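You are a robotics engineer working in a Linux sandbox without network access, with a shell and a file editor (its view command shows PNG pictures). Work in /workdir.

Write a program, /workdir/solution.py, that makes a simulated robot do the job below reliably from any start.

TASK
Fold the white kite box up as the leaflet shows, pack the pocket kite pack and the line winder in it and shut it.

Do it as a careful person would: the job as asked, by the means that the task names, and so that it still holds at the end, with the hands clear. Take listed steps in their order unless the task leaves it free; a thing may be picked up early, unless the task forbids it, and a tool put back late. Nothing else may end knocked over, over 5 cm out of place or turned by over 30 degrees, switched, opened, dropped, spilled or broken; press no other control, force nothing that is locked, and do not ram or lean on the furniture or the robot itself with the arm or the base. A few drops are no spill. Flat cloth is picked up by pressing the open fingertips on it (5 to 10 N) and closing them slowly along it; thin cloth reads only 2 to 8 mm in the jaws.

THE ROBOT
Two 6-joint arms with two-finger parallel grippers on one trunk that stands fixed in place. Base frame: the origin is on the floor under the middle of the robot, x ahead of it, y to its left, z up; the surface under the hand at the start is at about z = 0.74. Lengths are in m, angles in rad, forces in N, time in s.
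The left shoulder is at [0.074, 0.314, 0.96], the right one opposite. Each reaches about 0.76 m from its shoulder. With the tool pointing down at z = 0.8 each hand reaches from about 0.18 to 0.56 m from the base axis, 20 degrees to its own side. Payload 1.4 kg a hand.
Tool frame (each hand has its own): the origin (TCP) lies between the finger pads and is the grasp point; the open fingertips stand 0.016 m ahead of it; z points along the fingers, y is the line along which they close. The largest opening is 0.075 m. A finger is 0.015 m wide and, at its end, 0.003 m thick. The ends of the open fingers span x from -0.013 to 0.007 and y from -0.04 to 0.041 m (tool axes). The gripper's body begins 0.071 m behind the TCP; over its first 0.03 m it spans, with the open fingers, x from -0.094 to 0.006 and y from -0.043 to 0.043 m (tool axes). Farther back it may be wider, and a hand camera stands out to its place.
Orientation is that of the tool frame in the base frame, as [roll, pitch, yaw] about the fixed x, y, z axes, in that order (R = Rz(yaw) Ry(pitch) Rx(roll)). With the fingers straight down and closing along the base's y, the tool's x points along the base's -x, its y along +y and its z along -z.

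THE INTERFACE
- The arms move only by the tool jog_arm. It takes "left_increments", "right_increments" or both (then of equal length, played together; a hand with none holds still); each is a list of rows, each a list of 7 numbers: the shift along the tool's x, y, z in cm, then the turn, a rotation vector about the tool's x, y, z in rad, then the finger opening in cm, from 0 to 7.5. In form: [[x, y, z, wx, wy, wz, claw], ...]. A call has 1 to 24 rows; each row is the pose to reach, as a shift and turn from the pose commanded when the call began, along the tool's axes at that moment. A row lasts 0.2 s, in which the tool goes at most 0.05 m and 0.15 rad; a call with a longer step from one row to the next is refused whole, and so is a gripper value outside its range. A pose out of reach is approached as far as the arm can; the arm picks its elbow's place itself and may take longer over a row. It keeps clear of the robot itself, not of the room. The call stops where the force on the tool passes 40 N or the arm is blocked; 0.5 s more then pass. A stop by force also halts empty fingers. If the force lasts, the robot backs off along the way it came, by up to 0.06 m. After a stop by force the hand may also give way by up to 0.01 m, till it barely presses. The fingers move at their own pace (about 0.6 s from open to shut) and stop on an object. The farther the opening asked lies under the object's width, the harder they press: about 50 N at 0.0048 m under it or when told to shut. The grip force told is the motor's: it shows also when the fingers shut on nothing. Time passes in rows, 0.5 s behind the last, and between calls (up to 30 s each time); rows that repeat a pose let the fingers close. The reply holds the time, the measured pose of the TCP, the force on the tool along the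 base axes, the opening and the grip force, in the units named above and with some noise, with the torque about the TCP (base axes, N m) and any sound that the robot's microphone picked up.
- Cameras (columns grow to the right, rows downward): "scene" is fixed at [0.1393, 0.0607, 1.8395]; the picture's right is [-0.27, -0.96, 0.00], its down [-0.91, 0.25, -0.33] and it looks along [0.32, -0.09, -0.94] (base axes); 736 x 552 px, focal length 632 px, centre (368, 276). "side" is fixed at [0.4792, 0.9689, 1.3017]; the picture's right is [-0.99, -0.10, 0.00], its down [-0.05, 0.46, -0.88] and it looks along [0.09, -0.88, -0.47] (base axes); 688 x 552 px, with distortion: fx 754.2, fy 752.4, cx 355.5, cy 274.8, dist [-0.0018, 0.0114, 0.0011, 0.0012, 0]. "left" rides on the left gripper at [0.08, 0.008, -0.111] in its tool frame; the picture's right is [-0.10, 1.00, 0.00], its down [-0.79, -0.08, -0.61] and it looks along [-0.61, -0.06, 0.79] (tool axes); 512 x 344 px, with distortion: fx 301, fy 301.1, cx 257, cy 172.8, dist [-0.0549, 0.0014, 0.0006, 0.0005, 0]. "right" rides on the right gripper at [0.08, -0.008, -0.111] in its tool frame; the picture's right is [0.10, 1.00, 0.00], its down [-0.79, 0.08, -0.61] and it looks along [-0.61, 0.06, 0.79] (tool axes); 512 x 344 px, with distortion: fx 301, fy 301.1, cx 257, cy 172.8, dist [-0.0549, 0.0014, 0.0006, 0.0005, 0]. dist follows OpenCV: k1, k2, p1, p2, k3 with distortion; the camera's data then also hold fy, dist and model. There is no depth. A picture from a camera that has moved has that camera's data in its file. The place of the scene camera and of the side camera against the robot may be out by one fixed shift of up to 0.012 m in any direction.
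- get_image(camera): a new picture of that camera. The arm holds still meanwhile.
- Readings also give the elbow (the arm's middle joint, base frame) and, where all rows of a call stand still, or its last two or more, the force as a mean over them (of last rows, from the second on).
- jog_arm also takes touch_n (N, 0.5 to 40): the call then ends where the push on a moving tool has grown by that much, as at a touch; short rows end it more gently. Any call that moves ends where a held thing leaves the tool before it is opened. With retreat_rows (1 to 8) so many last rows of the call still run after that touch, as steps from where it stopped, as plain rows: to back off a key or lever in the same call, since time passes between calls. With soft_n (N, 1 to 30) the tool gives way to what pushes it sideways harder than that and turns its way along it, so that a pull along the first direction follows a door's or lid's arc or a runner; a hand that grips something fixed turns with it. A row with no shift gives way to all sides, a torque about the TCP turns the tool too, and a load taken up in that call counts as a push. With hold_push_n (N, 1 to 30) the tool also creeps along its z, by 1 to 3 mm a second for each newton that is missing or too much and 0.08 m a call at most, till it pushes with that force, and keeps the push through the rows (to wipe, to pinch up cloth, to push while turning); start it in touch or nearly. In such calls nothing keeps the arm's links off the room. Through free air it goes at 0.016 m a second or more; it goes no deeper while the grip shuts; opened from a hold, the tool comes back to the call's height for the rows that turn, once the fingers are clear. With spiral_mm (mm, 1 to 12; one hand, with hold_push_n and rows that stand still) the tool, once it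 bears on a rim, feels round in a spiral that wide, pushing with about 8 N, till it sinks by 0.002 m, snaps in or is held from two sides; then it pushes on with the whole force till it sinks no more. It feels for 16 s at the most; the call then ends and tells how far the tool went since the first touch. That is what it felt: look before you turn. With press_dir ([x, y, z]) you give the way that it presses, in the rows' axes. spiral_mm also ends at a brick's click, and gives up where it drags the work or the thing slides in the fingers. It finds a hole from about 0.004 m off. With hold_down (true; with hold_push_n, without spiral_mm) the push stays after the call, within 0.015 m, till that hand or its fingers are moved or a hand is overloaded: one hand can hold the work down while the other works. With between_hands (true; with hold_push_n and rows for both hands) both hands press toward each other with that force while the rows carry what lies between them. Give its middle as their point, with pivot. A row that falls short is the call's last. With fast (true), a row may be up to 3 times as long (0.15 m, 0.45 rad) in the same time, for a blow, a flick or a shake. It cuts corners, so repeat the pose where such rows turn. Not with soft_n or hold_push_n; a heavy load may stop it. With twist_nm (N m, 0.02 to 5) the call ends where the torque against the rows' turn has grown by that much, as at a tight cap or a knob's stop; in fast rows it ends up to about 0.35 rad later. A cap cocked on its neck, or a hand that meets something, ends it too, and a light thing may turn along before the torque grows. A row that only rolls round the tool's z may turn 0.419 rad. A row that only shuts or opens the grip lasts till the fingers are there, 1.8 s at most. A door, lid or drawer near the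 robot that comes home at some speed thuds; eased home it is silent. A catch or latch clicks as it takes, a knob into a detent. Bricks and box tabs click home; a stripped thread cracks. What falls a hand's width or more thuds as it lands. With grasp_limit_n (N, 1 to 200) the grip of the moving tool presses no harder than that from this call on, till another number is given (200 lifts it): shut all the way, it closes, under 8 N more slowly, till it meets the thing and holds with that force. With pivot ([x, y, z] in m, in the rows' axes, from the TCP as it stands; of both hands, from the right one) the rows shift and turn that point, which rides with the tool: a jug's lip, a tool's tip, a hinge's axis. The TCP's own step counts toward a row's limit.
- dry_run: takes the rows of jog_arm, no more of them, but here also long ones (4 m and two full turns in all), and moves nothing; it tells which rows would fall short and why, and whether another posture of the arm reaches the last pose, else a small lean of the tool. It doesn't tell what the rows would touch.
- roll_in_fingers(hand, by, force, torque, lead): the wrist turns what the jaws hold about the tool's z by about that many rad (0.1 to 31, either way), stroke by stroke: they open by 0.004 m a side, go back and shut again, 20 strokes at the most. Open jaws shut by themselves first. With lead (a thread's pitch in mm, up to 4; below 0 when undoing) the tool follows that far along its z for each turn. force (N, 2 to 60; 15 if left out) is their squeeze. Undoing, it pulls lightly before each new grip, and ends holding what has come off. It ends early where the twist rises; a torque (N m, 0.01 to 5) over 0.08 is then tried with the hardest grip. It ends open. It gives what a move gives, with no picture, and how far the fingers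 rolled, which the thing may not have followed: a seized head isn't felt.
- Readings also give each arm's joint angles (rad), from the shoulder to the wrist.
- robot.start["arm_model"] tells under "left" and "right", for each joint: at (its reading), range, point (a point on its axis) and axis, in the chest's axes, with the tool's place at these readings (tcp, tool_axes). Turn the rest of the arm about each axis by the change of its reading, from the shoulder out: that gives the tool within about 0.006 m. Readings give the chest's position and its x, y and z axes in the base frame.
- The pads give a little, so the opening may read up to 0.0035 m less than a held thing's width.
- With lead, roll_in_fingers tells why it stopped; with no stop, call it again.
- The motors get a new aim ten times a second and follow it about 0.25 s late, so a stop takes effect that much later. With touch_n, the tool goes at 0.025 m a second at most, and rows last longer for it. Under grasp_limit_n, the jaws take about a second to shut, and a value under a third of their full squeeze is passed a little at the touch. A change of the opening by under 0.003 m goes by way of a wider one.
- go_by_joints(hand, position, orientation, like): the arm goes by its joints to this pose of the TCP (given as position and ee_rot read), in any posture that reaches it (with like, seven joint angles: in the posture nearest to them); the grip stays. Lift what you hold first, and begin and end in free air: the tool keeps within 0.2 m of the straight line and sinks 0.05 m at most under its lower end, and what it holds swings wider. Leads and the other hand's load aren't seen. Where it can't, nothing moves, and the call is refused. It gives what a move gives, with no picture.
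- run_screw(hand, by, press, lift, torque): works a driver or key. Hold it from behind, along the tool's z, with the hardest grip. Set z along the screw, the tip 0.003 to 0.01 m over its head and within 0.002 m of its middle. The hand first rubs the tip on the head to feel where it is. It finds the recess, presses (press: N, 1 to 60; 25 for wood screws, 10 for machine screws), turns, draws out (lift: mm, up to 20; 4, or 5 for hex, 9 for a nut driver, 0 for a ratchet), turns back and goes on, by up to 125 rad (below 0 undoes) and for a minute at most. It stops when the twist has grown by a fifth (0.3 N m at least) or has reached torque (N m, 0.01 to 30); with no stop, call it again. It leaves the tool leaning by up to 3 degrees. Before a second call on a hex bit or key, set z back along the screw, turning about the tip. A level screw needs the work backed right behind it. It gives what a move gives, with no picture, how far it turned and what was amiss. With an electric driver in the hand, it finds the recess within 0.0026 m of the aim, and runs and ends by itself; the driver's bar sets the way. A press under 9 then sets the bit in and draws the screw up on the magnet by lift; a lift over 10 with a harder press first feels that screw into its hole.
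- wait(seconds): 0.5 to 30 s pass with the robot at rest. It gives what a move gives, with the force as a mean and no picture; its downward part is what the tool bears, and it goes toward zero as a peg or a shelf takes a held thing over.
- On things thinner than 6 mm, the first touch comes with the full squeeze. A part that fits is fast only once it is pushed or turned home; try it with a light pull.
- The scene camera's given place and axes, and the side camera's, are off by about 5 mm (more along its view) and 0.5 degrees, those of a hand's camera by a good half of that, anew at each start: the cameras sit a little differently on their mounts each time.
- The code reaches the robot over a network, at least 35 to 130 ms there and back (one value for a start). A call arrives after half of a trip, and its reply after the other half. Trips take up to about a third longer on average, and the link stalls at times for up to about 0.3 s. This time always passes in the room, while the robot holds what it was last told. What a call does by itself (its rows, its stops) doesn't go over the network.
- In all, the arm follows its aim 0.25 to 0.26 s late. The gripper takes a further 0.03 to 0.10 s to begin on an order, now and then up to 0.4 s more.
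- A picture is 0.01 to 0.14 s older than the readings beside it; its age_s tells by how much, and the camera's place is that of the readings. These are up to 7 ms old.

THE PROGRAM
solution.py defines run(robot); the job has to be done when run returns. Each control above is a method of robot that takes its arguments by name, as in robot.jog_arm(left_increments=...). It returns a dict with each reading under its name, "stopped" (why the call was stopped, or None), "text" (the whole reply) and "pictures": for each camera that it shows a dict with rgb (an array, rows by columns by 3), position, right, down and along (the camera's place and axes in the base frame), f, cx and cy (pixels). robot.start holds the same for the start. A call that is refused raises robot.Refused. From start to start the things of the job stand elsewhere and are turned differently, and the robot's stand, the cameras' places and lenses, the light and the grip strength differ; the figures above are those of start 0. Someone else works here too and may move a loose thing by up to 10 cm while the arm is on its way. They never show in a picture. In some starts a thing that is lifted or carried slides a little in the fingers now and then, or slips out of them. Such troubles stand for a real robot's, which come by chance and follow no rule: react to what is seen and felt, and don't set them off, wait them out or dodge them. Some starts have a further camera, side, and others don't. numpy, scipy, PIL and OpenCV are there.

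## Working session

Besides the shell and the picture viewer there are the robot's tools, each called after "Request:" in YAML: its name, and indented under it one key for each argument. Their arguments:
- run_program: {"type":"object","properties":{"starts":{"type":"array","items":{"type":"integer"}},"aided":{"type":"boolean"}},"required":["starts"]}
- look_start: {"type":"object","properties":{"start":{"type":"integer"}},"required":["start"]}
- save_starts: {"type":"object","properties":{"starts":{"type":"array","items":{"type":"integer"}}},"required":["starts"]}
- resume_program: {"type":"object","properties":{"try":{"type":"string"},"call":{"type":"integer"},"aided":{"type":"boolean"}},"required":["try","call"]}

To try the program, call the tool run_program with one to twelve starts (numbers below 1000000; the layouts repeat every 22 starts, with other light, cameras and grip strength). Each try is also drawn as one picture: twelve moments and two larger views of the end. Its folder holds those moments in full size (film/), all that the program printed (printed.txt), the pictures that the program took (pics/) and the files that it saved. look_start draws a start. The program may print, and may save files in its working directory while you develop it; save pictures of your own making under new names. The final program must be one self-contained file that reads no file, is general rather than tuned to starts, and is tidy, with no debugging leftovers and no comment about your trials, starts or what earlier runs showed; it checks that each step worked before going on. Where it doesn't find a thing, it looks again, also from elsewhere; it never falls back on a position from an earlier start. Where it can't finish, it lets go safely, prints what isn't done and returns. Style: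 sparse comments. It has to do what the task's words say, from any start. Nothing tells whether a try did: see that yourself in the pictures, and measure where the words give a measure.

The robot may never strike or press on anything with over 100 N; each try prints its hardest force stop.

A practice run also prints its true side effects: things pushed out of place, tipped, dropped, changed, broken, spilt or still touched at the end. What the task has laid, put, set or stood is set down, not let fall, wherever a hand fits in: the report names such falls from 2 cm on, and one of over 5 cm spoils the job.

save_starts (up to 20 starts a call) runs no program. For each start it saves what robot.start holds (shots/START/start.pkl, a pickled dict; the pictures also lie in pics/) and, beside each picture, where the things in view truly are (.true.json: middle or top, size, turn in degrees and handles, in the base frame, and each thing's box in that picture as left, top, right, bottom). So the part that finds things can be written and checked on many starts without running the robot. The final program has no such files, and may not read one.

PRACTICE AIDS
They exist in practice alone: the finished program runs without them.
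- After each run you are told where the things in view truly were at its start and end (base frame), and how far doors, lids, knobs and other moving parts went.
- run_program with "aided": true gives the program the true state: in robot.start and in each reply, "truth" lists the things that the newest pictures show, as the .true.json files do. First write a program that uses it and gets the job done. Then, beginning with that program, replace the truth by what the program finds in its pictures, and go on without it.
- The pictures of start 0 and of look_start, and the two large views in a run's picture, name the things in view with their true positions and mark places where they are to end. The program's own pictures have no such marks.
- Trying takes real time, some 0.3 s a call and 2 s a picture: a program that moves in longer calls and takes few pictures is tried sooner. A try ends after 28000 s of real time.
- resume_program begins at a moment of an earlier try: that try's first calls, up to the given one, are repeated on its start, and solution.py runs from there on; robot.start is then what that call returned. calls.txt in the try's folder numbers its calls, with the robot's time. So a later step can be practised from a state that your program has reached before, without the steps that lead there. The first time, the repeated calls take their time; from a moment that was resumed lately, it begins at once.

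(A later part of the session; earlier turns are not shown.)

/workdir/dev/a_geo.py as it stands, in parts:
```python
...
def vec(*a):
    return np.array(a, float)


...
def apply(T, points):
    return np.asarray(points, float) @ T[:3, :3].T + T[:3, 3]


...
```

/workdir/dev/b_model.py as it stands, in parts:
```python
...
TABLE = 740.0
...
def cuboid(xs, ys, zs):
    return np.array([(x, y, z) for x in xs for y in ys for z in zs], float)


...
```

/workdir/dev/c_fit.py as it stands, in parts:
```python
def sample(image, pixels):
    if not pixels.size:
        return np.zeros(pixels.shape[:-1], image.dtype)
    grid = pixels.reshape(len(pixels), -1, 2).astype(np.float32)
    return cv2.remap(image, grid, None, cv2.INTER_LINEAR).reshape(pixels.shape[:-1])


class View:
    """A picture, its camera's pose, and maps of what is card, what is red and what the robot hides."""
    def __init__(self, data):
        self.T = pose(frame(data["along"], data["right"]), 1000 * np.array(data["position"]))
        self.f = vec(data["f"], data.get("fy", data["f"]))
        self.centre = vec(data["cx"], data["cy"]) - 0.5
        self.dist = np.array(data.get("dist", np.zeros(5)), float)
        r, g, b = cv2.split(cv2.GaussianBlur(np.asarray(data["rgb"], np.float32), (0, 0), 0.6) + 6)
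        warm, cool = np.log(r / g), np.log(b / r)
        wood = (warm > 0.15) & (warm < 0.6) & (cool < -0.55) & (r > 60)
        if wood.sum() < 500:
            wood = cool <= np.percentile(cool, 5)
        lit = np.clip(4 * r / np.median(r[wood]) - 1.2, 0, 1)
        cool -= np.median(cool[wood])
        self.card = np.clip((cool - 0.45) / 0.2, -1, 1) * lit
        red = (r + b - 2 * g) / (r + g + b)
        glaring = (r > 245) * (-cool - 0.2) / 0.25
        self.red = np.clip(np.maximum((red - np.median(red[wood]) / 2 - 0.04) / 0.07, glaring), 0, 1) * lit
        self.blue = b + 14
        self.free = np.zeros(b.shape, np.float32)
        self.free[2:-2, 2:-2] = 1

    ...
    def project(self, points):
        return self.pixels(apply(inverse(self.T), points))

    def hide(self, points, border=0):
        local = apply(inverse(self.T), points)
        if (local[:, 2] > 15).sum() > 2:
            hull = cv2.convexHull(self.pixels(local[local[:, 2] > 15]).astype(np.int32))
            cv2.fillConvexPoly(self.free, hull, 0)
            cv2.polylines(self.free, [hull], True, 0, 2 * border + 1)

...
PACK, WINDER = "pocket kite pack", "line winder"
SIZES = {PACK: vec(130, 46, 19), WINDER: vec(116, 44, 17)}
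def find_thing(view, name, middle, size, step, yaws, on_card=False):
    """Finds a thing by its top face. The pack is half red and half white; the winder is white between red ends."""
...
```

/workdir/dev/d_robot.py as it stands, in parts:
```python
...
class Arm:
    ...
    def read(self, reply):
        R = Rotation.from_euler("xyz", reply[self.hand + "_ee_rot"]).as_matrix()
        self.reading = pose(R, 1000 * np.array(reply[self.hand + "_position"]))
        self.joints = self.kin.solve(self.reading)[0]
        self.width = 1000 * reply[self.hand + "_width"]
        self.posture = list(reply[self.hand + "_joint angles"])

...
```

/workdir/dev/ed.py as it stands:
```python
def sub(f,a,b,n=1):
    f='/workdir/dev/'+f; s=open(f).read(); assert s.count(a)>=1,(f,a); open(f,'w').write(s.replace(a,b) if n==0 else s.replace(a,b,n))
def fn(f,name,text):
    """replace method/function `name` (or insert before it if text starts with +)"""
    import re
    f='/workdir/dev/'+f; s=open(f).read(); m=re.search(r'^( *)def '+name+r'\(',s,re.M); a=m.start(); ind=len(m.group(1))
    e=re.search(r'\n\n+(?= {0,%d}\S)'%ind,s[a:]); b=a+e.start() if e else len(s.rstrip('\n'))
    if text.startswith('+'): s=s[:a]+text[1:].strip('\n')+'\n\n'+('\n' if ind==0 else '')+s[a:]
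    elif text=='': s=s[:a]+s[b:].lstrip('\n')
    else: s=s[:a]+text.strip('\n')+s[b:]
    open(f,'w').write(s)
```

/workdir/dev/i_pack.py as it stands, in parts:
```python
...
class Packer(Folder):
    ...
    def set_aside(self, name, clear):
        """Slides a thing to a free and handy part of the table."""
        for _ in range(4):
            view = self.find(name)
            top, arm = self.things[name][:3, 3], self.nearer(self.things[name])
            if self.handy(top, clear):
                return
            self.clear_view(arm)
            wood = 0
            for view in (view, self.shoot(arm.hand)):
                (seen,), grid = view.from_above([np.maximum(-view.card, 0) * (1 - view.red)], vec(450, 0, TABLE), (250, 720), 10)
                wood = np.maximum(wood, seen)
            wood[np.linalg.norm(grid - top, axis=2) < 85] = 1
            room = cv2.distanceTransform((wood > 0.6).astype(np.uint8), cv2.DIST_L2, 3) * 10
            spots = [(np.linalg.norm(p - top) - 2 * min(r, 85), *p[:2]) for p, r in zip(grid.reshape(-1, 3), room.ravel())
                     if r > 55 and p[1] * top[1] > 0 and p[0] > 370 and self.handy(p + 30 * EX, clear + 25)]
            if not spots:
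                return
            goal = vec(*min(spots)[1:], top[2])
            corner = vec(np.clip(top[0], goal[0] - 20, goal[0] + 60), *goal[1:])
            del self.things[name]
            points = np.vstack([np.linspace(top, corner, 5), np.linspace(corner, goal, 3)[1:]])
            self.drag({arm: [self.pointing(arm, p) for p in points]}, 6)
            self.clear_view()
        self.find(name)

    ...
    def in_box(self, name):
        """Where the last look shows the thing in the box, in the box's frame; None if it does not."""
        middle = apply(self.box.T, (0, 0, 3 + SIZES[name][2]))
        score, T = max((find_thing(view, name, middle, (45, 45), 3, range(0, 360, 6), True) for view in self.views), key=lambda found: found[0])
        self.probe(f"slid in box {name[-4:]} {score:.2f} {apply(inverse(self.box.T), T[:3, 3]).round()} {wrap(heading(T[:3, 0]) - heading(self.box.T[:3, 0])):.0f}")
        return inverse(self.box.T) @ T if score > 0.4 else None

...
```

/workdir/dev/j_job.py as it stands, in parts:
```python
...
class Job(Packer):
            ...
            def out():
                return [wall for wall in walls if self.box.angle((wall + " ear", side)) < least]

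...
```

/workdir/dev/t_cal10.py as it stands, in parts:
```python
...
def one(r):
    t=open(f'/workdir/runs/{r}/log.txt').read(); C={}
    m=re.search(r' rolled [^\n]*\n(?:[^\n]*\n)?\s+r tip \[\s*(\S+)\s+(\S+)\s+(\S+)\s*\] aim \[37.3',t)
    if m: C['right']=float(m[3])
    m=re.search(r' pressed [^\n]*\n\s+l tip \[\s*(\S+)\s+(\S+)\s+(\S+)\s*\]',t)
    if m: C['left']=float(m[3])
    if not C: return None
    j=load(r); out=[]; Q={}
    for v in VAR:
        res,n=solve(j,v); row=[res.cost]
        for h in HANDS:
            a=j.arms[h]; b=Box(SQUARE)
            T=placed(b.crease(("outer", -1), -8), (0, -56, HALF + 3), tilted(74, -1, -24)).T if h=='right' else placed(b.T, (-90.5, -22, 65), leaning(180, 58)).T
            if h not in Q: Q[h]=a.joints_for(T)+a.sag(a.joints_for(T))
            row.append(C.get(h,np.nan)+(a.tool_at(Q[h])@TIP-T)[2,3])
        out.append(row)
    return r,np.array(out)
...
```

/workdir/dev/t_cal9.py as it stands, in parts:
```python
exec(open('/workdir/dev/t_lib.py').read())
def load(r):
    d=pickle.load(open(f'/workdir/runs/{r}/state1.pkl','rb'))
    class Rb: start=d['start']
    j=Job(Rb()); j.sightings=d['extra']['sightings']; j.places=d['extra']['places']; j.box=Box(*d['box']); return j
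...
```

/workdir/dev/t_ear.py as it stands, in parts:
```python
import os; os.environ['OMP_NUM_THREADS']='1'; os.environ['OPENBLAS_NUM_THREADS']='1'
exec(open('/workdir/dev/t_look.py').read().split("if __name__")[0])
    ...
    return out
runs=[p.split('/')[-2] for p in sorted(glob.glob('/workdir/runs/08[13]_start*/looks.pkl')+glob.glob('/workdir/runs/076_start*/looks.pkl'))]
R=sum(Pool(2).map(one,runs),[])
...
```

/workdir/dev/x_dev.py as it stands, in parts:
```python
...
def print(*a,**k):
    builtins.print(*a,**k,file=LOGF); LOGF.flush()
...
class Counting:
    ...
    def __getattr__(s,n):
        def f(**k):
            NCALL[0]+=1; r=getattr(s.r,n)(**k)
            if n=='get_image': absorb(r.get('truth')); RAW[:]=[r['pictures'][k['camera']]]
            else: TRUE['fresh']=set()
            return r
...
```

View /workdir/v/a.png

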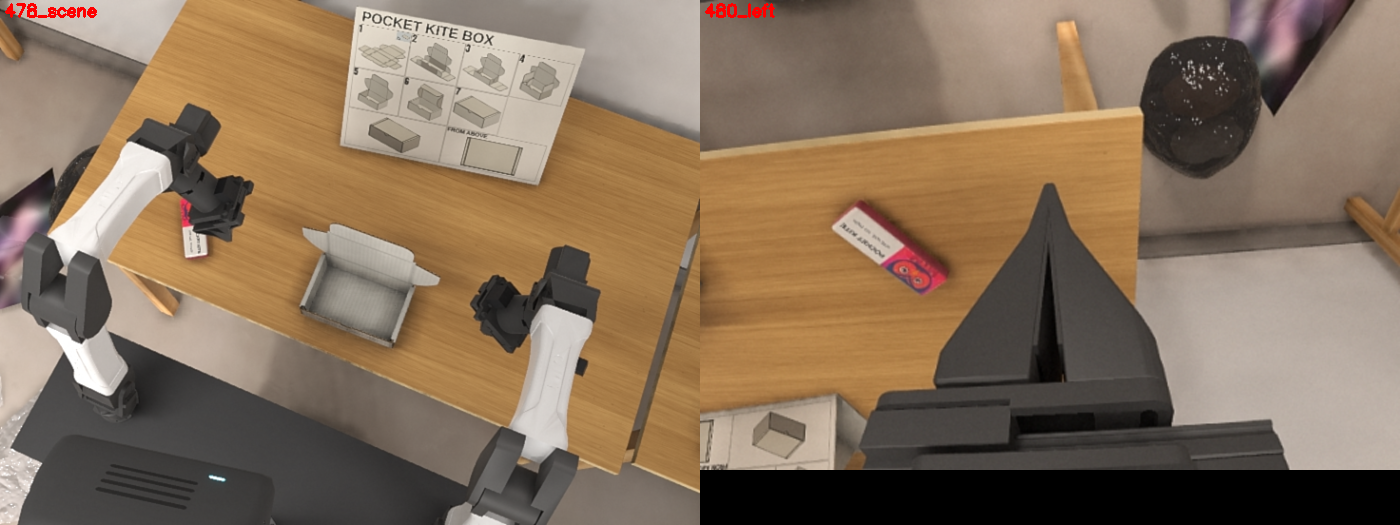

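```bash
cd /workdir && cat > /tmp/p.py <<'E'
exec(open('/workdir/dev/ed.py').read())
sub('c_fit.py','''        self.blue = b + 14
''','''        self.wood = np.maximum(-self.card, 0) * (1 - self.red)
        self.blue = b + 14
''')
sub('i_pack.py','[np.maximum(-view.card, 0) * (1 - view.red)]','[view.wood]')
fn('c_fit.py','find_thing','''+
def on_table(view, name, T):
    """Share of the outline round a thing that shows the table's wood."""
    length, width, height = SIZES[name] + (44, 44, 0)
    angles = np.linspace(0, 2 * np.pi, 48, endpoint=False)
    ring = np.clip(np.c_[np.cos(angles), np.sin(angles)], -0.7, 0.7) / 1.4 * (length, width)
    return (sample(view.wood * view.free, view.project(apply(T, np.c_[ring, np.full(48, -height)]))[None]) > 0.4).mean()
''')
E
python3 /tmp/p.py; cat > dev/t_false.py <<'E'
import os; os.environ['OMP_NUM_THREADS']='1'; os.environ['OPENBLAS_NUM_THREADS']='1'
exec(open('/workdir/dev/t_lib.py').read())
import json,re
from multiprocessing import Pool
cv2.setNumThreads(1)
def cases():
    for d in sorted(glob.glob('/workdir/runs/08[13]_start*')+glob.glob('/workdir/runs/076_start*')):
        pics={int(os.path.basename(f).split('_')[0]):f for f in glob.glob(d+'/pics/*.json')}
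        calls=[l.split() for l in open(d+'/calls.txt')]; shots=[int(c[0]) for c in calls if c[-1]=='get_image']; order=sorted(k for k in pics if k>0)
        at=dict(zip(shots,order[len(order)-len(shots):])); seen=set()
        for l in open(d+'/log.txt'):
            m=re.match(r'(\d+) find (pack|nder) .*\(\[(-?\d+), (-?\d+)',l)
            if m and int(m[1]) in at and (m[2],int(m[1])>200) not in seen:
                seen.add((m[2],int(m[1])>200)); yield pics[at[int(m[1])]],m[2],float(m[3]),float(m[4])
def one(c):
    f,k,x,y=c; j=json.load(open(f)); j['rgb']=cv2.imread(f[:-5]+'.png')[...,::-1]; name=PACK if k=='pack' else WINDER; v=View(j); out=[]
    for _ in range(2):
        s,T=find_thing(v,name,vec(500,0,TABLE+SIZES[name][2]),(240,720),4,range(0,360,8))
        out.append((f[14:].replace('_start','/').replace('pics/','')[:-5],k,np.hypot(T[0,3]-x,T[1,3]-y)<55,round(float(s),2),round(float(on_table(v,name,T)),2),T[:2,3].round().tolist()))
        if not out[-1][2]: break
        v.hide(apply(T,cuboid((-75,75),(-35,35),(0,-20))))
    return out
R=sum(Pool(2).map(one,list(cases())),[])
for k in ('pack','nder'):
    t=[r for r in R if r[1]==k and r[2]]; f=[r for r in R if r[1]==k and not r[2]]
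    print(k,'true',len(t),'score',np.percentile([r[3] for r in t],(0,5,25,50)),'wood',np.percentile([r[4] for r in t],(0,5,25,50)))
    for r in sorted(t,key=lambda r:r[4])[:3]+sorted(t,key=lambda r:r[3])[:3]: print('   T',*r)
    for r in sorted(f,key=lambda r:-r[3])[:7]: print('   F',*r)
E
time timeout 560 python3 dev/t_false.py
```

```text
pack true 66 score [0.76 0.77 0.8  0.82] wood [0.71 0.92 1.   1.  ]
   T 083/115/463_scene pack True 0.76 0.71 [370.0, 350.0]
   T 076/56/438_scene pack True 0.79 0.73 [422.0, 530.0]
   T 076/27/471_scene pack True 0.78 0.81 [370.0, 366.0]
   T 083/115/463_scene pack True 0.76 0.71 [370.0, 350.0]
   T 083/121/043_scene pack True 0.76 1.0 [482.0, 478.0]
   T 081/106/048_scene pack True 0.77 1.0 [338.0, 374.0]
   F 083/121/496_scene pack False 0.5 0.31 [270.0, 670.0]
   F 083/123/478_scene pack False 0.5 0.02 [266.0, 658.0]
   F 083/121/043_scene pack False 0.49 0.29 [270.0, 670.0]
   F 081/101/478_scene pack False 0.47 0.33 [278.0, 502.0]
   F 081/107/460_scene pack False 0.47 0.33 [318.0, 650.0]
   F 081/101/046_scene pack False 0.46 0.33 [278.0, 502.0]
   F 081/107/050_scene pack False 0.46 0.31 [318.0, 654.0]
nder true 68 score [0.74 0.8  0.83 0.85] wood [0.77 0.93 1.   1.  ]
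   T 083/120/502_scene nder True 0.87 0.77 [382.0, -358.0]
   T 083/118/471_scene nder True 0.81 0.79 [394.0, -510.0]
   T 076/30/447_scene nder True 0.76 0.88 [398.0, -490.0]
   T 081/104/055_scene nder True 0.74 1.0 [474.0, -26.0]
   T 076/30/447_scene nder True 0.76 0.88 [398.0, -490.0]
   T 081/104/499_right nder True 0.77 1.0 [430.0, -350.0]
   F 081/102/063_scene nder False 0.66 0.88 [382.0, 338.0]
   F 081/104/055_scene nder False 0.56 0.75 [406.0, 566.0]
   F 083/121/044_scene nder False 0.5 0.85 [470.0, 466.0]
   F 081/106/049_scene nder False 0.48 0.85 [330.0, 362.0]
   F 083/113/059_scene nder False 0.46 0.88 [490.0, 354.0]
   F 081/101/047_scene nder False 0.45 0.85 [422.0, 350.0]
   F 076/40/051_scene nder False 0.42 0.88 [350.0, 366.0]
real	0m28.867s
user	0m51.983s
sys	0m0.997s
```

```bash
cd /workdir; ls dev; wc -l dev/[a-z]_*.py | tail -30; cat dev/f_sight.py
```

```text
a_geo.py
b_model.py
c_fit.py
d_robot.py
dry.py
e1.py
e2.py
e_room.py
ed.py
f_sight.py
final.py
h_fold.py
i_pack.py
j_job.py
lg.sh
lib0.py
log.sh
mk.sh
mosaic.py
rep.sh
roll.sh
sheet.py
t_cal.py
t_cal10.py
t_cal2.py
t_cal3.py
t_cal4.py
t_cal5.py
t_cal6.py
t_cal7.py
t_cal8.py
t_cal9.py
t_ear.py
t_false.py
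t_find.py
t_geo.py
t_lib.py
t_look.py
t_reach.py
t_red.py
t_scan.py
t_stiff.py
t_table.py
t_walls.py
x_dev.py
z_run.py
   123 dev/e_room.py
   173 dev/f_sight.py
   365 dev/h_fold.py
   245 dev/i_pack.py
   251 dev/j_job.py
    48 dev/t_cal.py
    28 dev/t_cal10.py
    41 dev/t_cal2.py
    18 dev/t_cal3.py
    18 dev/t_cal4.py
    37 dev/t_cal5.py
    47 dev/t_cal6.py
    38 dev/t_cal7.py
    25 dev/t_cal8.py
    40 dev/t_cal9.py
    21 dev/t_ear.py
    28 dev/t_false.py
    13 dev/t_find.py
    31 dev/t_geo.py
    25 dev/t_lib.py
    28 dev/t_look.py
    49 dev/t_reach.py
    32 dev/t_red.py
    27 dev/t_scan.py
    28 dev/t_stiff.py
    16 dev/t_table.py
     8 dev/t_walls.py
   140 dev/x_dev.py
    11 dev/z_run.py
  2736 total


class Camera:
    """Where a camera is said to be (on its tool or in the room), and how far it truly is from there."""

    def __init__(self, data, arm):
        self.arm, self.error = arm, np.zeros(6)
        self.given = View(data).T if arm is None else inverse(arm.reading) @ View(data).T
        self.spread = np.repeat((0.5, 8) if arm is None else (0.3, 3.5), 3)

    @property
    def mount(self):
        return shifted(self.given, self.error)


class Watcher(Pilot):
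    """Calibrates arms and cameras on the flat blank and keeps track of the box and the things."""

    def __init__(self, robot):
        super().__init__(robot)
        self.cameras = {name: Camera(data, self.arms.get(name)) for name, data in robot.start["pictures"].items()
                        if name in ("scene", *HANDS)}
        self.sightings, self.places, self.views = [], [], []
        self.seen, self.latched = {}, set()

    def shoot(self, name):
        camera, view = self.cameras[name], View(self.robot.get_image(camera=name)["pictures"][name])
        if camera.arm is None:
            view.joints, view.T = None, camera.mount
        else:
            view.joints = camera.arm.bent(camera.arm.kin.solve(view.T @ inverse(camera.given))[0])
            view.T = camera.arm.tool_at(view.joints) @ camera.mount
        for arm in self.arms.values():
            for hull in gripper_hulls(arm.width):
                view.hide(apply(arm.pose @ inverse(TIP), hull), 6)
            if arm is not camera.arm:
                for *middle, radius in arm_balls(arm, arm.pose, arm.width)[18:]:
                    view.hide(middle + 1.1 * radius * BALL)
        return view

    def clear_view(self, *arms):
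        for arm in arms or self.arms.values():
            self.travel(arm, pose(frame(-EZ, -EX), (230, 560 * arm.side, TABLE + 230)), 0)

    def facing(self, arm, target, azimuth, elevation, roll, distance, above=12.0):
        """Hand pose from which the hand's camera sees the target over the fingers."""
        R = leaning(azimuth, elevation) @ turn(EZ, roll)
        return pose(R @ turn(EX, -above), target - distance * R[:, 2]) @ inverse(self.cameras[arm.hand].mount) @ TIP

    def spread_poses(self, arm, count):
        """Poses that show the blank and differ widely in their joint angles, in a handy order."""
        target = apply(self.box.T, (0, 50, 0))
        poses = [self.facing(arm, target, *c) for c in product(range(0, 360, 30), (48, 65, 85), range(0, 360, 40), (250, 330))]
        poses = [T for T in poses if arm.margin(T) > 0.2 and room_clearance(arm_balls(arm, T, 0)) > 55]
        joints = np.array([arm.joints_for(T) for T in poses])
        scaled = (joints - joints.mean(0)) / joints.std(0)
        chosen = [np.linalg.norm(scaled, axis=1).argmax()]
        while len(chosen) < count:
            chosen.append(np.linalg.norm(scaled[:, None] - scaled[chosen], axis=2).min(1).argmax())
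        now = arm.joints
        while chosen:
            nearest = min(chosen, key=lambda i: np.abs(joints[i] - now).max())
            chosen.remove(nearest)
            now = joints[nearest]
            yield poses[nearest]

    def sight(self, name):
        """Notes where a camera is as seen from the flat blank."""
        view = self.shoot(name)
        certainty = aim_camera(view, self.box)
        if certainty is not None:
            noise = np.diag(np.repeat((0.01, 0.1) if view.joints is None else (0.07, 0.35), 3) ** 2)
            weight = np.linalg.cholesky(np.linalg.inv(np.linalg.inv(certainty) + noise)).T
            self.sightings.append((name, view.joints, len(self.places) - 1, inverse(self.box.T) @ view.T, weight))
        return certainty is not None

    def calibrate(self, count):
        """Looks at the blank from many poses, then solves for the joints' and the cameras' errors."""
        for _ in range(3):
            kept = len(self.sightings)
            self.places.append(self.box.T)
            self.sight("scene")
            for arm in self.arms.values():
                home = arm.aim.T
                for T in self.spread_poses(arm, count):
                    self.travel(arm, T, 0)
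                    self.sight(arm.hand)
                self.travel(arm, home)
            self.find_box()
            if np.linalg.norm(self.box.T[:3, 3] - self.places[-1][:3, 3]) < 4:
                return self.solve()
            del self.sightings[kept:]
        raise Trouble("the flat box does not lie still")

    def solve(self):
        arms, cameras = list(self.arms.values()), list(self.cameras.values())
        spread = np.concatenate([(0.15, 0.15, 2.5, 6, 6, 1.5), np.full(12, 2.5)] + [c.spread for c in cameras]
                                + [(3, 30, 30)] * len(self.places))
        middle = pose(None, (0, 0, 919))

        def take(x):
            trunk, *parts = x[:18 + 6 * len(cameras)].reshape(-1, 6)
            for arm, part in zip(arms, parts):
                arm.offsets, arm.trunk = np.radians(part), shifted(middle, trunk) @ inverse(middle) @ TRUNK
            for camera, part in zip(cameras, parts[2:]):
                camera.error = part.copy()
            return [shifted(T, np.r_[0, 0, d, 0]) for T, d in zip(self.places, x[18 + 6 * len(cameras):].reshape(-1, 3))]

        def misses(x):
            places, out = take(x), [x / spread]
            for name, q, place, seen, weight in self.sightings:
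                camera = self.cameras[name]
                E = inverse(places[place] @ seen) @ (camera.mount if q is None else camera.arm.tool_at(q) @ camera.mount)
                out.append(weight @ np.r_[np.degrees(log_rot(E[:3, :3])), E[:3, 3]])
            return np.concatenate(out)

        self.result = least_squares(misses, np.zeros(len(spread)), loss="soft_l1", f_scale=2, x_scale=spread, ftol=1e-4)
        self.box.T = take(self.result.x)[-1]
        for arm in arms:
            arm.aim = Step(arm.pose, arm.aim.opening)

    def look(self, ranges={}, busy=()):
        """Brings the box up to date; hands that are not busy draw back to look at it."""
        free = [arm for arm in self.arms.values() if arm not in busy]
        self.park(*free)
        self.views = [self.shoot("scene")] + [self.shoot(arm.hand) for arm in free]
        self.follow(self.views, ranges)

    def follow(self, views, ranges):
        """Starts from what the last stroke should have done; failing that, from what was before, and farther afield."""
        homes, before, best = [view.T for view in views], Box(self.box.T, self.seen), (None, -1)
        for guess, span in product((self.box, before), ((24, 8), (120, 45), (220, 45))):
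            for view, home in zip(views, homes):
                view.T = home
            best = max(best, track(views, guess, ranges, self.latched, *span), key=lambda found: found[1])
            if best[1] > 0.6:
                break
        if best[1] < 0.3:
            raise Trouble("the box is not seen where it should be")
        self.box, self.share = best
        self.seen = self.box.angles

    def find_box(self):
        for _ in range(3):
            view = self.shoot("scene")
            box = find_blank(view)
            if box:
                self.box = fit([view], box, {"turn": 5, "shift": 20}, (0.01, 0.1), (8, 5, 3))[0]
                return
            self.clear_view()
        raise Trouble("the flat box is not found")

    def find(self, name):
        """Looks for a thing on the table: from above with the arms out of the way, then with the hands' cameras."""
        def views():
            yield self.shoot("scene")
            self.clear_view()
            yield self.shoot("scene")
            for arm, y in product(sorted(self.arms.values(), key=lambda arm: arm.side * (1 if name == WINDER else -1)), (560, 280)):
                self.travel(arm, pose(frame(-EZ, -EX), (230, y * arm.side, TABLE + 230)), 0)
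                yield self.shoot(arm.hand)

        for view in views():
            score, T = find_thing(view, name, vec(500, 0, TABLE + SIZES[name][2]), (240, 720), 4, range(0, 360, 8))
            if score > 0.5:
                self.things[name] = self.pin(view, name, T)[1]
                return view
        raise Trouble(f"the {name} is not found")

    def pin(self, view, name, T, size=12, on_card=False):
        """Refines the pose of a thing that is about at T."""
        yaws = heading(T[:3, 0]) + np.arange(-12, 12.1, 1.5)
        return find_thing(view, name, T[:3, 3], (size, size), 1.5, yaws, on_card)
```

```bash
cd /workdir; cat dev/c_fit.py; cat dev/ed.py; cat dev/final.py
```

```text
def sample(image, pixels):
    if not pixels.size:
        return np.zeros(pixels.shape[:-1], image.dtype)
    grid = pixels.reshape(len(pixels), -1, 2).astype(np.float32)
    return cv2.remap(image, grid, None, cv2.INTER_LINEAR).reshape(pixels.shape[:-1])


class View:
    """A picture, its camera's pose, and maps of what is card, what is red and what the robot hides."""

    def __init__(self, data):
        self.T = pose(frame(data["along"], data["right"]), 1000 * np.array(data["position"]))
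        self.f = vec(data["f"], data.get("fy", data["f"]))
        self.centre = vec(data["cx"], data["cy"]) - 0.5
        self.dist = np.array(data.get("dist", np.zeros(5)), float)
        r, g, b = cv2.split(cv2.GaussianBlur(np.asarray(data["rgb"], np.float32), (0, 0), 0.6) + 6)
        warm, cool = np.log(r / g), np.log(b / r)
        wood = (warm > 0.15) & (warm < 0.6) & (cool < -0.55) & (r > 60)
        if wood.sum() < 500:
            wood = cool <= np.percentile(cool, 5)
        lit = np.clip(4 * r / np.median(r[wood]) - 1.2, 0, 1)
        cool -= np.median(cool[wood])
        self.card = np.clip((cool - 0.45) / 0.2, -1, 1) * lit
        red = (r + b - 2 * g) / (r + g + b)
        glaring = (r > 245) * (-cool - 0.2) / 0.25
        self.red = np.clip(np.maximum((red - np.median(red[wood]) / 2 - 0.04) / 0.07, glaring), 0, 1) * lit
        self.wood = np.maximum(-self.card, 0) * (1 - self.red)
        self.blue = b + 14
        self.free = np.zeros(b.shape, np.float32)
        self.free[2:-2, 2:-2] = 1

    def pixels(self, local):
        """Pixels of points given in the camera's own frame."""
        xy = np.clip(local[..., :2] / np.maximum(local[..., 2:], 1.0), -8, 8)
        k1, k2, p1, p2, k3 = self.dist
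        x, y = xy[..., 0], xy[..., 1]
        r2 = np.minimum(x * x + y * y, 2.0)
        gain = 1 + r2 * (k1 + r2 * (k2 + r2 * k3))
        out = np.stack([x * gain + 2 * p1 * x * y + p2 * (r2 + 2 * x * x),
                        y * gain + p1 * (r2 + 2 * y * y) + 2 * p2 * x * y], -1)
        return out * self.f + self.centre

    def project(self, points):
        return self.pixels(apply(inverse(self.T), points))

    def hide(self, points, border=0):
        local = apply(inverse(self.T), points)
        if (local[:, 2] > 15).sum() > 2:
            hull = cv2.convexHull(self.pixels(local[local[:, 2] > 15]).astype(np.int32))
            cv2.fillConvexPoly(self.free, hull, 0)
            cv2.polylines(self.free, [hull], True, 0, 2 * border + 1)

    def from_above(self, maps, middle, size, step):
        """Maps resampled on a level grid round a point; also gives the grid."""
        xs, ys = (np.arange(-s, s + 1e-6, step) for s in size)
        grid = middle + np.stack([*np.meshgrid(xs, ys, indexing="ij"), np.zeros((len(xs), len(ys)))], -1)
        pixels = self.project(grid)
        return [sample(m * self.free, pixels) for m in maps], grid

    def edges(self, poses, chosen=slice(None)):
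        """Edges that run from light card to dark: rim index, point, direction to the dark, and whether on the outline."""
        index, eye = np.arange(len(RIM_PANEL))[chosen], self.T[:3, 3]
        T = np.array(poses)[RIM_PANEL[index]]
        point, out = (np.einsum("nij,nj->ni", T[:, :3, :3], a[index]) for a in (RIM_POINT, RIM_NORMAL))
        point += T[:, :3, 3]
        depth = np.linalg.norm(eye - point, axis=1, keepdims=True)
        face, cut = (((eye - point) * a).sum(1, keepdims=True) / depth for a in (T[:, :3, 2], out))
        front = np.sign(face) * T[:, :3, 2]
        away = (out * np.abs(face) - front * cut) / np.hypot(face, cut)
        pixel = depth / self.f[0]
        inner, outer = first_hit(poses, eye, np.vstack([point - (1 + pixel) * away, point + (2 + 2 * pixel) * away])).reshape(2, -1)
        seen = np.minimum(inner, outer) > 1 - (5 + 3 * pixel[:, 0]) / depth[:, 0] / np.maximum(np.abs(face[:, 0]), 0.25)
        dark = (RIM_ACROSS[index] < 0) & (cut[:, 0] > 0.4) & ~RIM_SLOT[index]
        near = seen & np.isfinite(inner) & (np.isinf(outer) | dark | (RIM_SLOT[index] & (np.abs(face[:, 0]) > 0.6)))
        far = seen & dark & np.isfinite(outer)
        return (np.r_[index[near], index[far]], np.vstack([(point + HALF * front)[near], (point - HALF * front)[far]]),
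                np.vstack([away[near], -away[far]]), np.r_[(np.isinf(outer) & ~RIM_SLOT[index])[near], np.zeros(far.sum(), bool)])

    def drops(self, points, away, reach):
        """How sharply the blue falls along each direction, by offset in pixels; also the pixels to a mm."""
        pixels = self.project(points)
        direction = self.project(points + away) - pixels
        scale = np.linalg.norm(direction, axis=1) + 1e-6
        offsets = np.arange(-reach - 1, reach + 1.01, 0.5)
        line = pixels[:, None] + offsets[:, None] * (direction / scale[:, None])[:, None]
        blue = sample(self.blue, line) + 1
        drop = (blue[:, :-4] - blue[:, 4:]) / np.maximum(blue[:, :-4], blue[:, 4:])
        usable = (sample(self.free, line) > 0.99).all(1) & (apply(inverse(self.T), points)[:, 2] > 40)
        return offsets[2:-2], drop, scale, usable

    def matches(self, poses, reach, chosen):
        """Edges found in the picture: rim index, response to a twist (pixels), offset (pixels), share found."""
        index, points, away, _ = self.edges(poses, chosen)
        offsets, drop, scale, usable = self.drops(points, away, reach)
        rows = np.arange(len(index))
        best = np.clip((np.minimum(drop, 0.3 + 0.2 * drop) * (1 - 0.4 * (offsets / reach) ** 2)).argmax(1), 1, len(offsets) - 2)
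        before, peak, after = (drop[rows, best + k] for k in (-1, 0, 1))
        offset = offsets[best] + np.clip(0.25 * (after - before) / np.maximum(2 * peak - before - after, 1e-3), -0.5, 0.5)
        found = usable & (peak > 0.12)
        twist = np.hstack([np.cross(points, away), away]) * scale[:, None]
        return index[found], twist[found], offset[found], index[usable]


def twist_of(point, axis):
    """Twist of a turn by one degree."""
    return np.radians(np.r_[axis, np.cross(point, axis)])


def shifted(T, x):
    """T moved by three turns (degrees) and three shifts in its own frame."""
    return T @ pose(rotvec(np.radians(x[:3])), x[3:])


def own_twists(T):
    return np.array([twist_of(T[:3, 3], a) for a in T[:3, :3].T] + [np.r_[0, 0, 0, a] for a in T[:3, :3].T]).T


def fit(views, box, slack, camera_slack, reaches, chosen=slice(None)):
    """Fits the box and the cameras to the pictures' edges. slack gives the spread of what may change: "turn" and
    "shift" of the box, creases by name. Returns the box, the matrix of certainty and the edges that agree."""
    names = [name for name in slack if name in PANELS]
    spread = np.r_[slack.get("turn", 1e-3), [slack.get("shift", 1e-3)] * 2, [slack[n] for n in names],
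                   np.tile(np.repeat(camera_slack, 3), len(views))]
    x, first, homes, count = np.zeros(len(spread)), box, [view.T for view in views], 3 + len(names)
    for reach in reaches:
        poses = box.poses()
        twists = np.column_stack([own_twists(box.T)[:, 2:5]] + [twist_of(C[:3, 3], C[:3, 0]) for C in map(box.crease, names)])
        rows, offsets, used, tried = [], [], [], []
        for k, view in enumerate(views):
            index, twist, offset, usable = view.matches(poses, reach, chosen)
            J = np.zeros((len(index), len(x)))
            J[:, :count] = twist @ twists * np.array([RIM_MOVED[n][index] for n in ["base"] * 3 + names]).T
            J[:, count + 6 * k:count + 6 * k + 6] = -twist @ own_twists(view.T)
            for store, value in zip((rows, offsets, used, tried), (J, offset, index, usable)):
                store.append(value)
        J, offset, step = np.vstack(rows), np.concatenate(offsets), np.zeros(len(x))
        for tolerance in reach / 5 * vec(3, 2, 1, 1):
            weight = 0.5 / (1 + ((offset - J @ step) / tolerance) ** 2) ** 2 / max(1, reach / 4) ** 2
            certainty = J.T @ (weight[:, None] * J) + np.diag(spread ** -2)
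            step = np.linalg.solve(certainty, J.T @ (weight * offset) - x / spread ** 2)
        x += step
        box = Box(shifted(first.T, np.r_[0, 0, x[:3], 0]), first.bent({n: first.angle(n) + d for n, d in zip(names, x[3:])}).angles)
        for view, home, move in zip(views, homes, x[count:].reshape(-1, 6)):
            view.T = shifted(home, move)
    agree = np.concatenate(used)[np.abs(offset - J @ step) < 1.3]
    return box, certainty, [np.bincount(RIM_PANEL[a], minlength=len(NAMES)) for a in (agree, np.concatenate(tried))]


def aim_camera(view, box):
    """Finds the camera's pose from the flat blank. Returns how certain it is, or None."""
    index, points, away, keep = view.edges(box.poses())
    keep &= np.arange(len(index)) % 2 == 0
    gap = np.linalg.norm(points[keep] - view.T[:3, 3], axis=1, keepdims=True) / 70
    card = cv2.GaussianBlur(view.card * view.free, (0, 0), 2)
    turns = Rotation.from_rotvec(np.radians(list(product(np.arange(-10, 10.1), np.arange(-10, 10.1), (-6, -3, 0, 3, 6))))).as_matrix()
    inner, outer = (sample(card, view.pixels(apply(inverse(view.T), points[keep] + s * gap * away[keep]) @ turns)).sum(1) for s in (-1, 1))
    view.T = view.T @ pose(turns[(inner - outer).argmax()])
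    _, certainty, (agree, tried) = fit([view], box, {}, (20, 50), (14, 10, 6, 4, 3, 3))
    return certainty[3:, 3:] if agree.sum() > max(80, 0.55 * tried.sum()) else None


def search(view, box, shift, spin, chosen=slice(None)):
    """Slides and turns the box till its outline parts card from wood best."""
    _, points, away, outline = view.edges(box.poses(), chosen)
    step = max(4.0, shift / 12)
    stride = max(1, outline.sum() // 120)
    points, away = points[outline][::stride], away[outline][::stride]
    card = cv2.GaussianBlur(view.card * view.free, (0, 0), step / 4)
    shifts = np.array([(x, y, 0) for x, y in product(np.arange(-shift, shift + 0.1, step), repeat=2)])
    best = (-np.inf, box)
    for angle in np.arange(-spin, spin + 0.1, step / 2):
        T = about(box.T[:3, 3], EZ, angle)
        inner, outer = (sample(card, view.project(apply(T, points + s * step * away) + shifts[:, None])).sum(1) for s in (-1, 1))
        score = (inner - outer) * (1 - 0.1 * np.linalg.norm(shifts, axis=1) / shift - 0.1 * abs(angle) / spin)
        if score.max() > best[0]:
            best = (score.max(), Box(pose(None, shifts[score.argmax()]) @ T @ box.T, box.angles))
    return best[1]


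def support(views, box, chosen):
    """How clearly the pictures show these edges where the box would have them."""
    poses, total = box.poses(), 0.0
    for view in views:
        _, points, away, outline = view.edges(poses, chosen)
        _, drop, scale, usable = view.drops(points, away, 2)
        inner, outer = (sample(view.card, view.project(points + s * away / scale[:, None])) for s in (-3, 4))
        colour = np.minimum(inner, 0) - 0.5 * outline * np.maximum(outer, 0)
        total += (usable * (np.minimum(drop.max(1), 0.35) / 0.35 - 0.4 + 0.6 * colour)).sum()
    return total


def scan(views, box, name, low, high, shown):
    """The angle of one crease that the pictures bear out best."""
    C = inverse(box.crease(name))
    lever = max(np.linalg.norm(apply(C @ T, np.c_[o, np.zeros(len(o))])[:, 1:], axis=1).max()
                for n, T, o in zip(NAMES, box.poses(), OUTLINES) if n in carried(name))
    angles = np.arange(low, high, np.clip(260 / lever, 1.5, 4))
    scores = [support(views, box.bent({name: a}), RIM_MOVED[name] & shown) - 0.03 * abs(a - box.angle(name)) for a in angles]
    return box.bent({name: angles[np.argmax(scores)]})


def track(views, box, ranges, latched, shift=24, spin=8):
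    """Follows the box after a stroke; ranges names the creases that it has worked, with the angles they may have."""
    ears = [(part, side) for part in ("front ear", "back ear") for side in latched]
    fixed = ears + [name for side in latched for name in carried(("outer", side))]
    shown = ~np.isin(RIM_PANEL, [NAMES.index(name) for name in ears]) & ~(RIM_SLOT & np.isin(np.sign(RIM_POINT[:, 0]), list(latched)))
    steady = shown & ~np.any([RIM_MOVED[name] for name in ranges] + [~shown], 0)
    for span in sorted({(shift, spin), (24, 8)}, reverse=True):
        box = search(views[0], box, *span)
    loose = {name: 5 for name in NAMES[1:] if abs(box.angle(name)) > 3 and name not in fixed}
    if box.angle("back") > 40:
        loose.setdefault("lid", 1.5)
    box = fit(views, box, {"turn": 3, "shift": 6, **{n: 6 for n in ("front", "back", "lid") if abs(box.angle(n)) > 3 and n not in ranges}},
              (0.03, 0.2), (8, 5), steady)[0]
    for name, (low, high) in ranges.items():
        box = scan(views, box, name, low, high, shown)
    slack = {"turn": 2, "shift": 4, **loose, **{name: 4 for name in ranges}}
    box, _, (agree, tried) = fit(views, box, slack, (0.1, 0.6), (6, 4, 3, 3), shown)
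    return box, agree.sum() / (tried.sum() + 20)


def lid_gap(view, box):
    """Height of the dark wedge that a camera at the side sees between the rim and the front of the lid."""
    side = np.sign(apply(inverse(box.T), view.T[:3, 3])[0])

    def blue(us, vs, zs):
        return sample(view.blue, view.project(apply(box.T, cuboid(us, vs, zs)))).reshape(len(us) * len(vs), -1)

    lid = np.percentile(blue(np.linspace(-60, 60, 9), np.linspace(-30, 40, 7), (62,)), 70)
    return (np.median(blue((82 * side,), np.arange(-48, -30, 2), np.arange(59, 77)), 0) < 0.72 * lid).sum()


def match_shape(maps, grid, paint, radius, yaws):
    """Place and turn at which the weights that paint gives for (u, v) fit the maps best, and how well (1 = fully)."""
    step = grid[1, 0, 0] - grid[0, 0, 0]
    count = int(radius / step)
    x, y = np.meshgrid(*[step * np.arange(-count, count + 1)] * 2, indexing="ij")
    best = (-np.inf, None)
    for yaw in yaws:
        weights = paint(x * cosd(yaw) + y * sind(yaw), y * cosd(yaw) - x * sind(yaw), yaw)
        parts = [cv2.matchTemplate(m, w.astype(np.float32), cv2.TM_CCORR) for m, w in zip(maps, weights)]
        score = 0.6 * np.min(parts, 0) + 0.4 * np.mean(parts, 0)
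        i, j = np.unravel_index(score.argmax(), score.shape)
        if score[i, j] > best[0]:
            best = (score[i, j], pose(turn(EZ, yaw), grid[i + count, j + count]))
    return best


def find_blank(view):
    shape = np.zeros((600, 600), np.uint8)
    for outline in OUTLINES:
        cv2.fillPoly(shape, [np.round(outline + (300, 220)).astype(np.int32)], 1)
    core, halo = (f(shape, np.ones((37, 37), np.uint8)) for f in (cv2.erode, cv2.dilate))
    bands = ((shape - core) / (shape - core).sum() - (halo - shape) / (halo - shape).sum()).astype(np.float32) * 25 / 2
    maps, grid = view.from_above([view.card], vec(480, 50, TABLE + 3), (500, 750), 5)
    score, T = match_shape(maps, grid, lambda u, v, _: [sample(bands, np.stack([u + 300, v + 300], -1))], 280, range(0, 360, 5))
    return Box(T @ pose(None, (0, -80, -3))) if score > 0.4 else None


PACK, WINDER = "pocket kite pack", "line winder"
SIZES = {PACK: vec(130, 46, 19), WINDER: vec(116, 44, 17)}


def on_table(view, name, T):
    """Share of the outline round a thing that shows the table's wood."""
    length, width, height = SIZES[name] + (44, 44, 0)
    angles = np.linspace(0, 2 * np.pi, 48, endpoint=False)
    ring = np.clip(np.c_[np.cos(angles), np.sin(angles)], -0.7, 0.7) / 1.4 * (length, width)
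    return (sample(view.wood * view.free, view.project(apply(T, np.c_[ring, np.full(48, -height)]))[None]) > 0.4).mean()


def find_thing(view, name, middle, size, step, yaws, on_card=False):
    """Finds a thing by its top face. The pack is half red and half white; the winder is white between red ends."""
    length, width, height = SIZES[name] / 2
    eye = view.T[:3, 3] - middle
    flank = 2 * height * eye / (eye[2] + 2 * height)

    def paint(u, v, yaw):
        def patch(low, high, half, at=(0, 0)):
            inward = np.minimum(np.minimum(u - at[0] - low, high - u + at[0]), half - np.abs(v - at[1]))
            return np.clip(inward / step + 0.5, 0, 1)

        def outline(border):
            foot = turn(EZ, -yaw) @ flank
            return np.max([patch(-length - border, length + border, width + border, s * foot) for s in (0, 0.5, 1)], 0)

        if name == PACK:
            parts = patch(-length, 0, width), patch(0, length / 2, width), patch(length / 2, length, width)
        else:
            parts = patch(-44, 44, 18.5), patch(-length, -46, width), patch(46, length, width)
        ring = outline(9) - outline(0)
        return [part / part.sum() - ring / ring.sum() * (k > 0 or not on_card) for k, part in enumerate(parts)]

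    maps = np.maximum(view.card, 0) * (1 - view.red), view.red, view.red
    maps, grid = view.from_above(maps, middle, np.add(size, 90), step)
    return match_shape(maps, grid, paint, 90, yaws)
def sub(f,a,b,n=1):
    f='/workdir/dev/'+f; s=open(f).read(); assert s.count(a)>=1,(f,a); open(f,'w').write(s.replace(a,b) if n==0 else s.replace(a,b,n))
def fn(f,name,text):
    """replace method/function `name` (or insert before it if text starts with +)"""
    import re
    f='/workdir/dev/'+f; s=open(f).read(); m=re.search(r'^( *)def '+name+r'\(',s,re.M); a=m.start(); ind=len(m.group(1))
    e=re.search(r'\n\n+(?= {0,%d}\S)'%ind,s[a:]); b=a+e.start() if e else len(s.rstrip('\n'))
    if text.startswith('+'): s=s[:a]+text[1:].strip('\n')+'\n\n'+('\n' if ind==0 else '')+s[a:]
    elif text=='': s=s[:a]+s[b:].lstrip('\n')
    else: s=s[:a]+text.strip('\n')+s[b:]
    open(f,'w').write(s)
import glob,re,subprocess
s='\n\n\n'.join(open(f).read().strip('\n') for f in sorted(glob.glob('/workdir/dev/[a-s]_*.py'))+['/workdir/dev/z_run.py'])+'\n'
s=re.sub(r'^ *self\.probe\(.*\)\n','',s,flags=re.M)
s=re.sub(r' *worst = min\(arm.margin.*\n.*\n.*out of reach", arm.hand.*\n','',s)
s=s.replace('self.box, self.share = best','self.box = best[0]').replace('self.result = least_squares','result = least_squares').replace('take(self.result.x)','take(result.x)')
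s=re.sub(r'\n{4,}','\n\n\n',s)
assert 'probe' not in s and 'self.share' not in s
open('/workdir/solution.py','w').write(s); compile(s,'s','exec')
names=set(re.findall(r'def (\w+)',s))|set(re.findall(r'^([A-Z_]+) =',s,re.M))
print(len(s.splitlines()),'lines; unused:',[n for n in names if len(re.findall(r'\b'+n+r'\b',s))<2 and n not in('run','__init__')],'longest',max(map(len,s.splitlines())))
```

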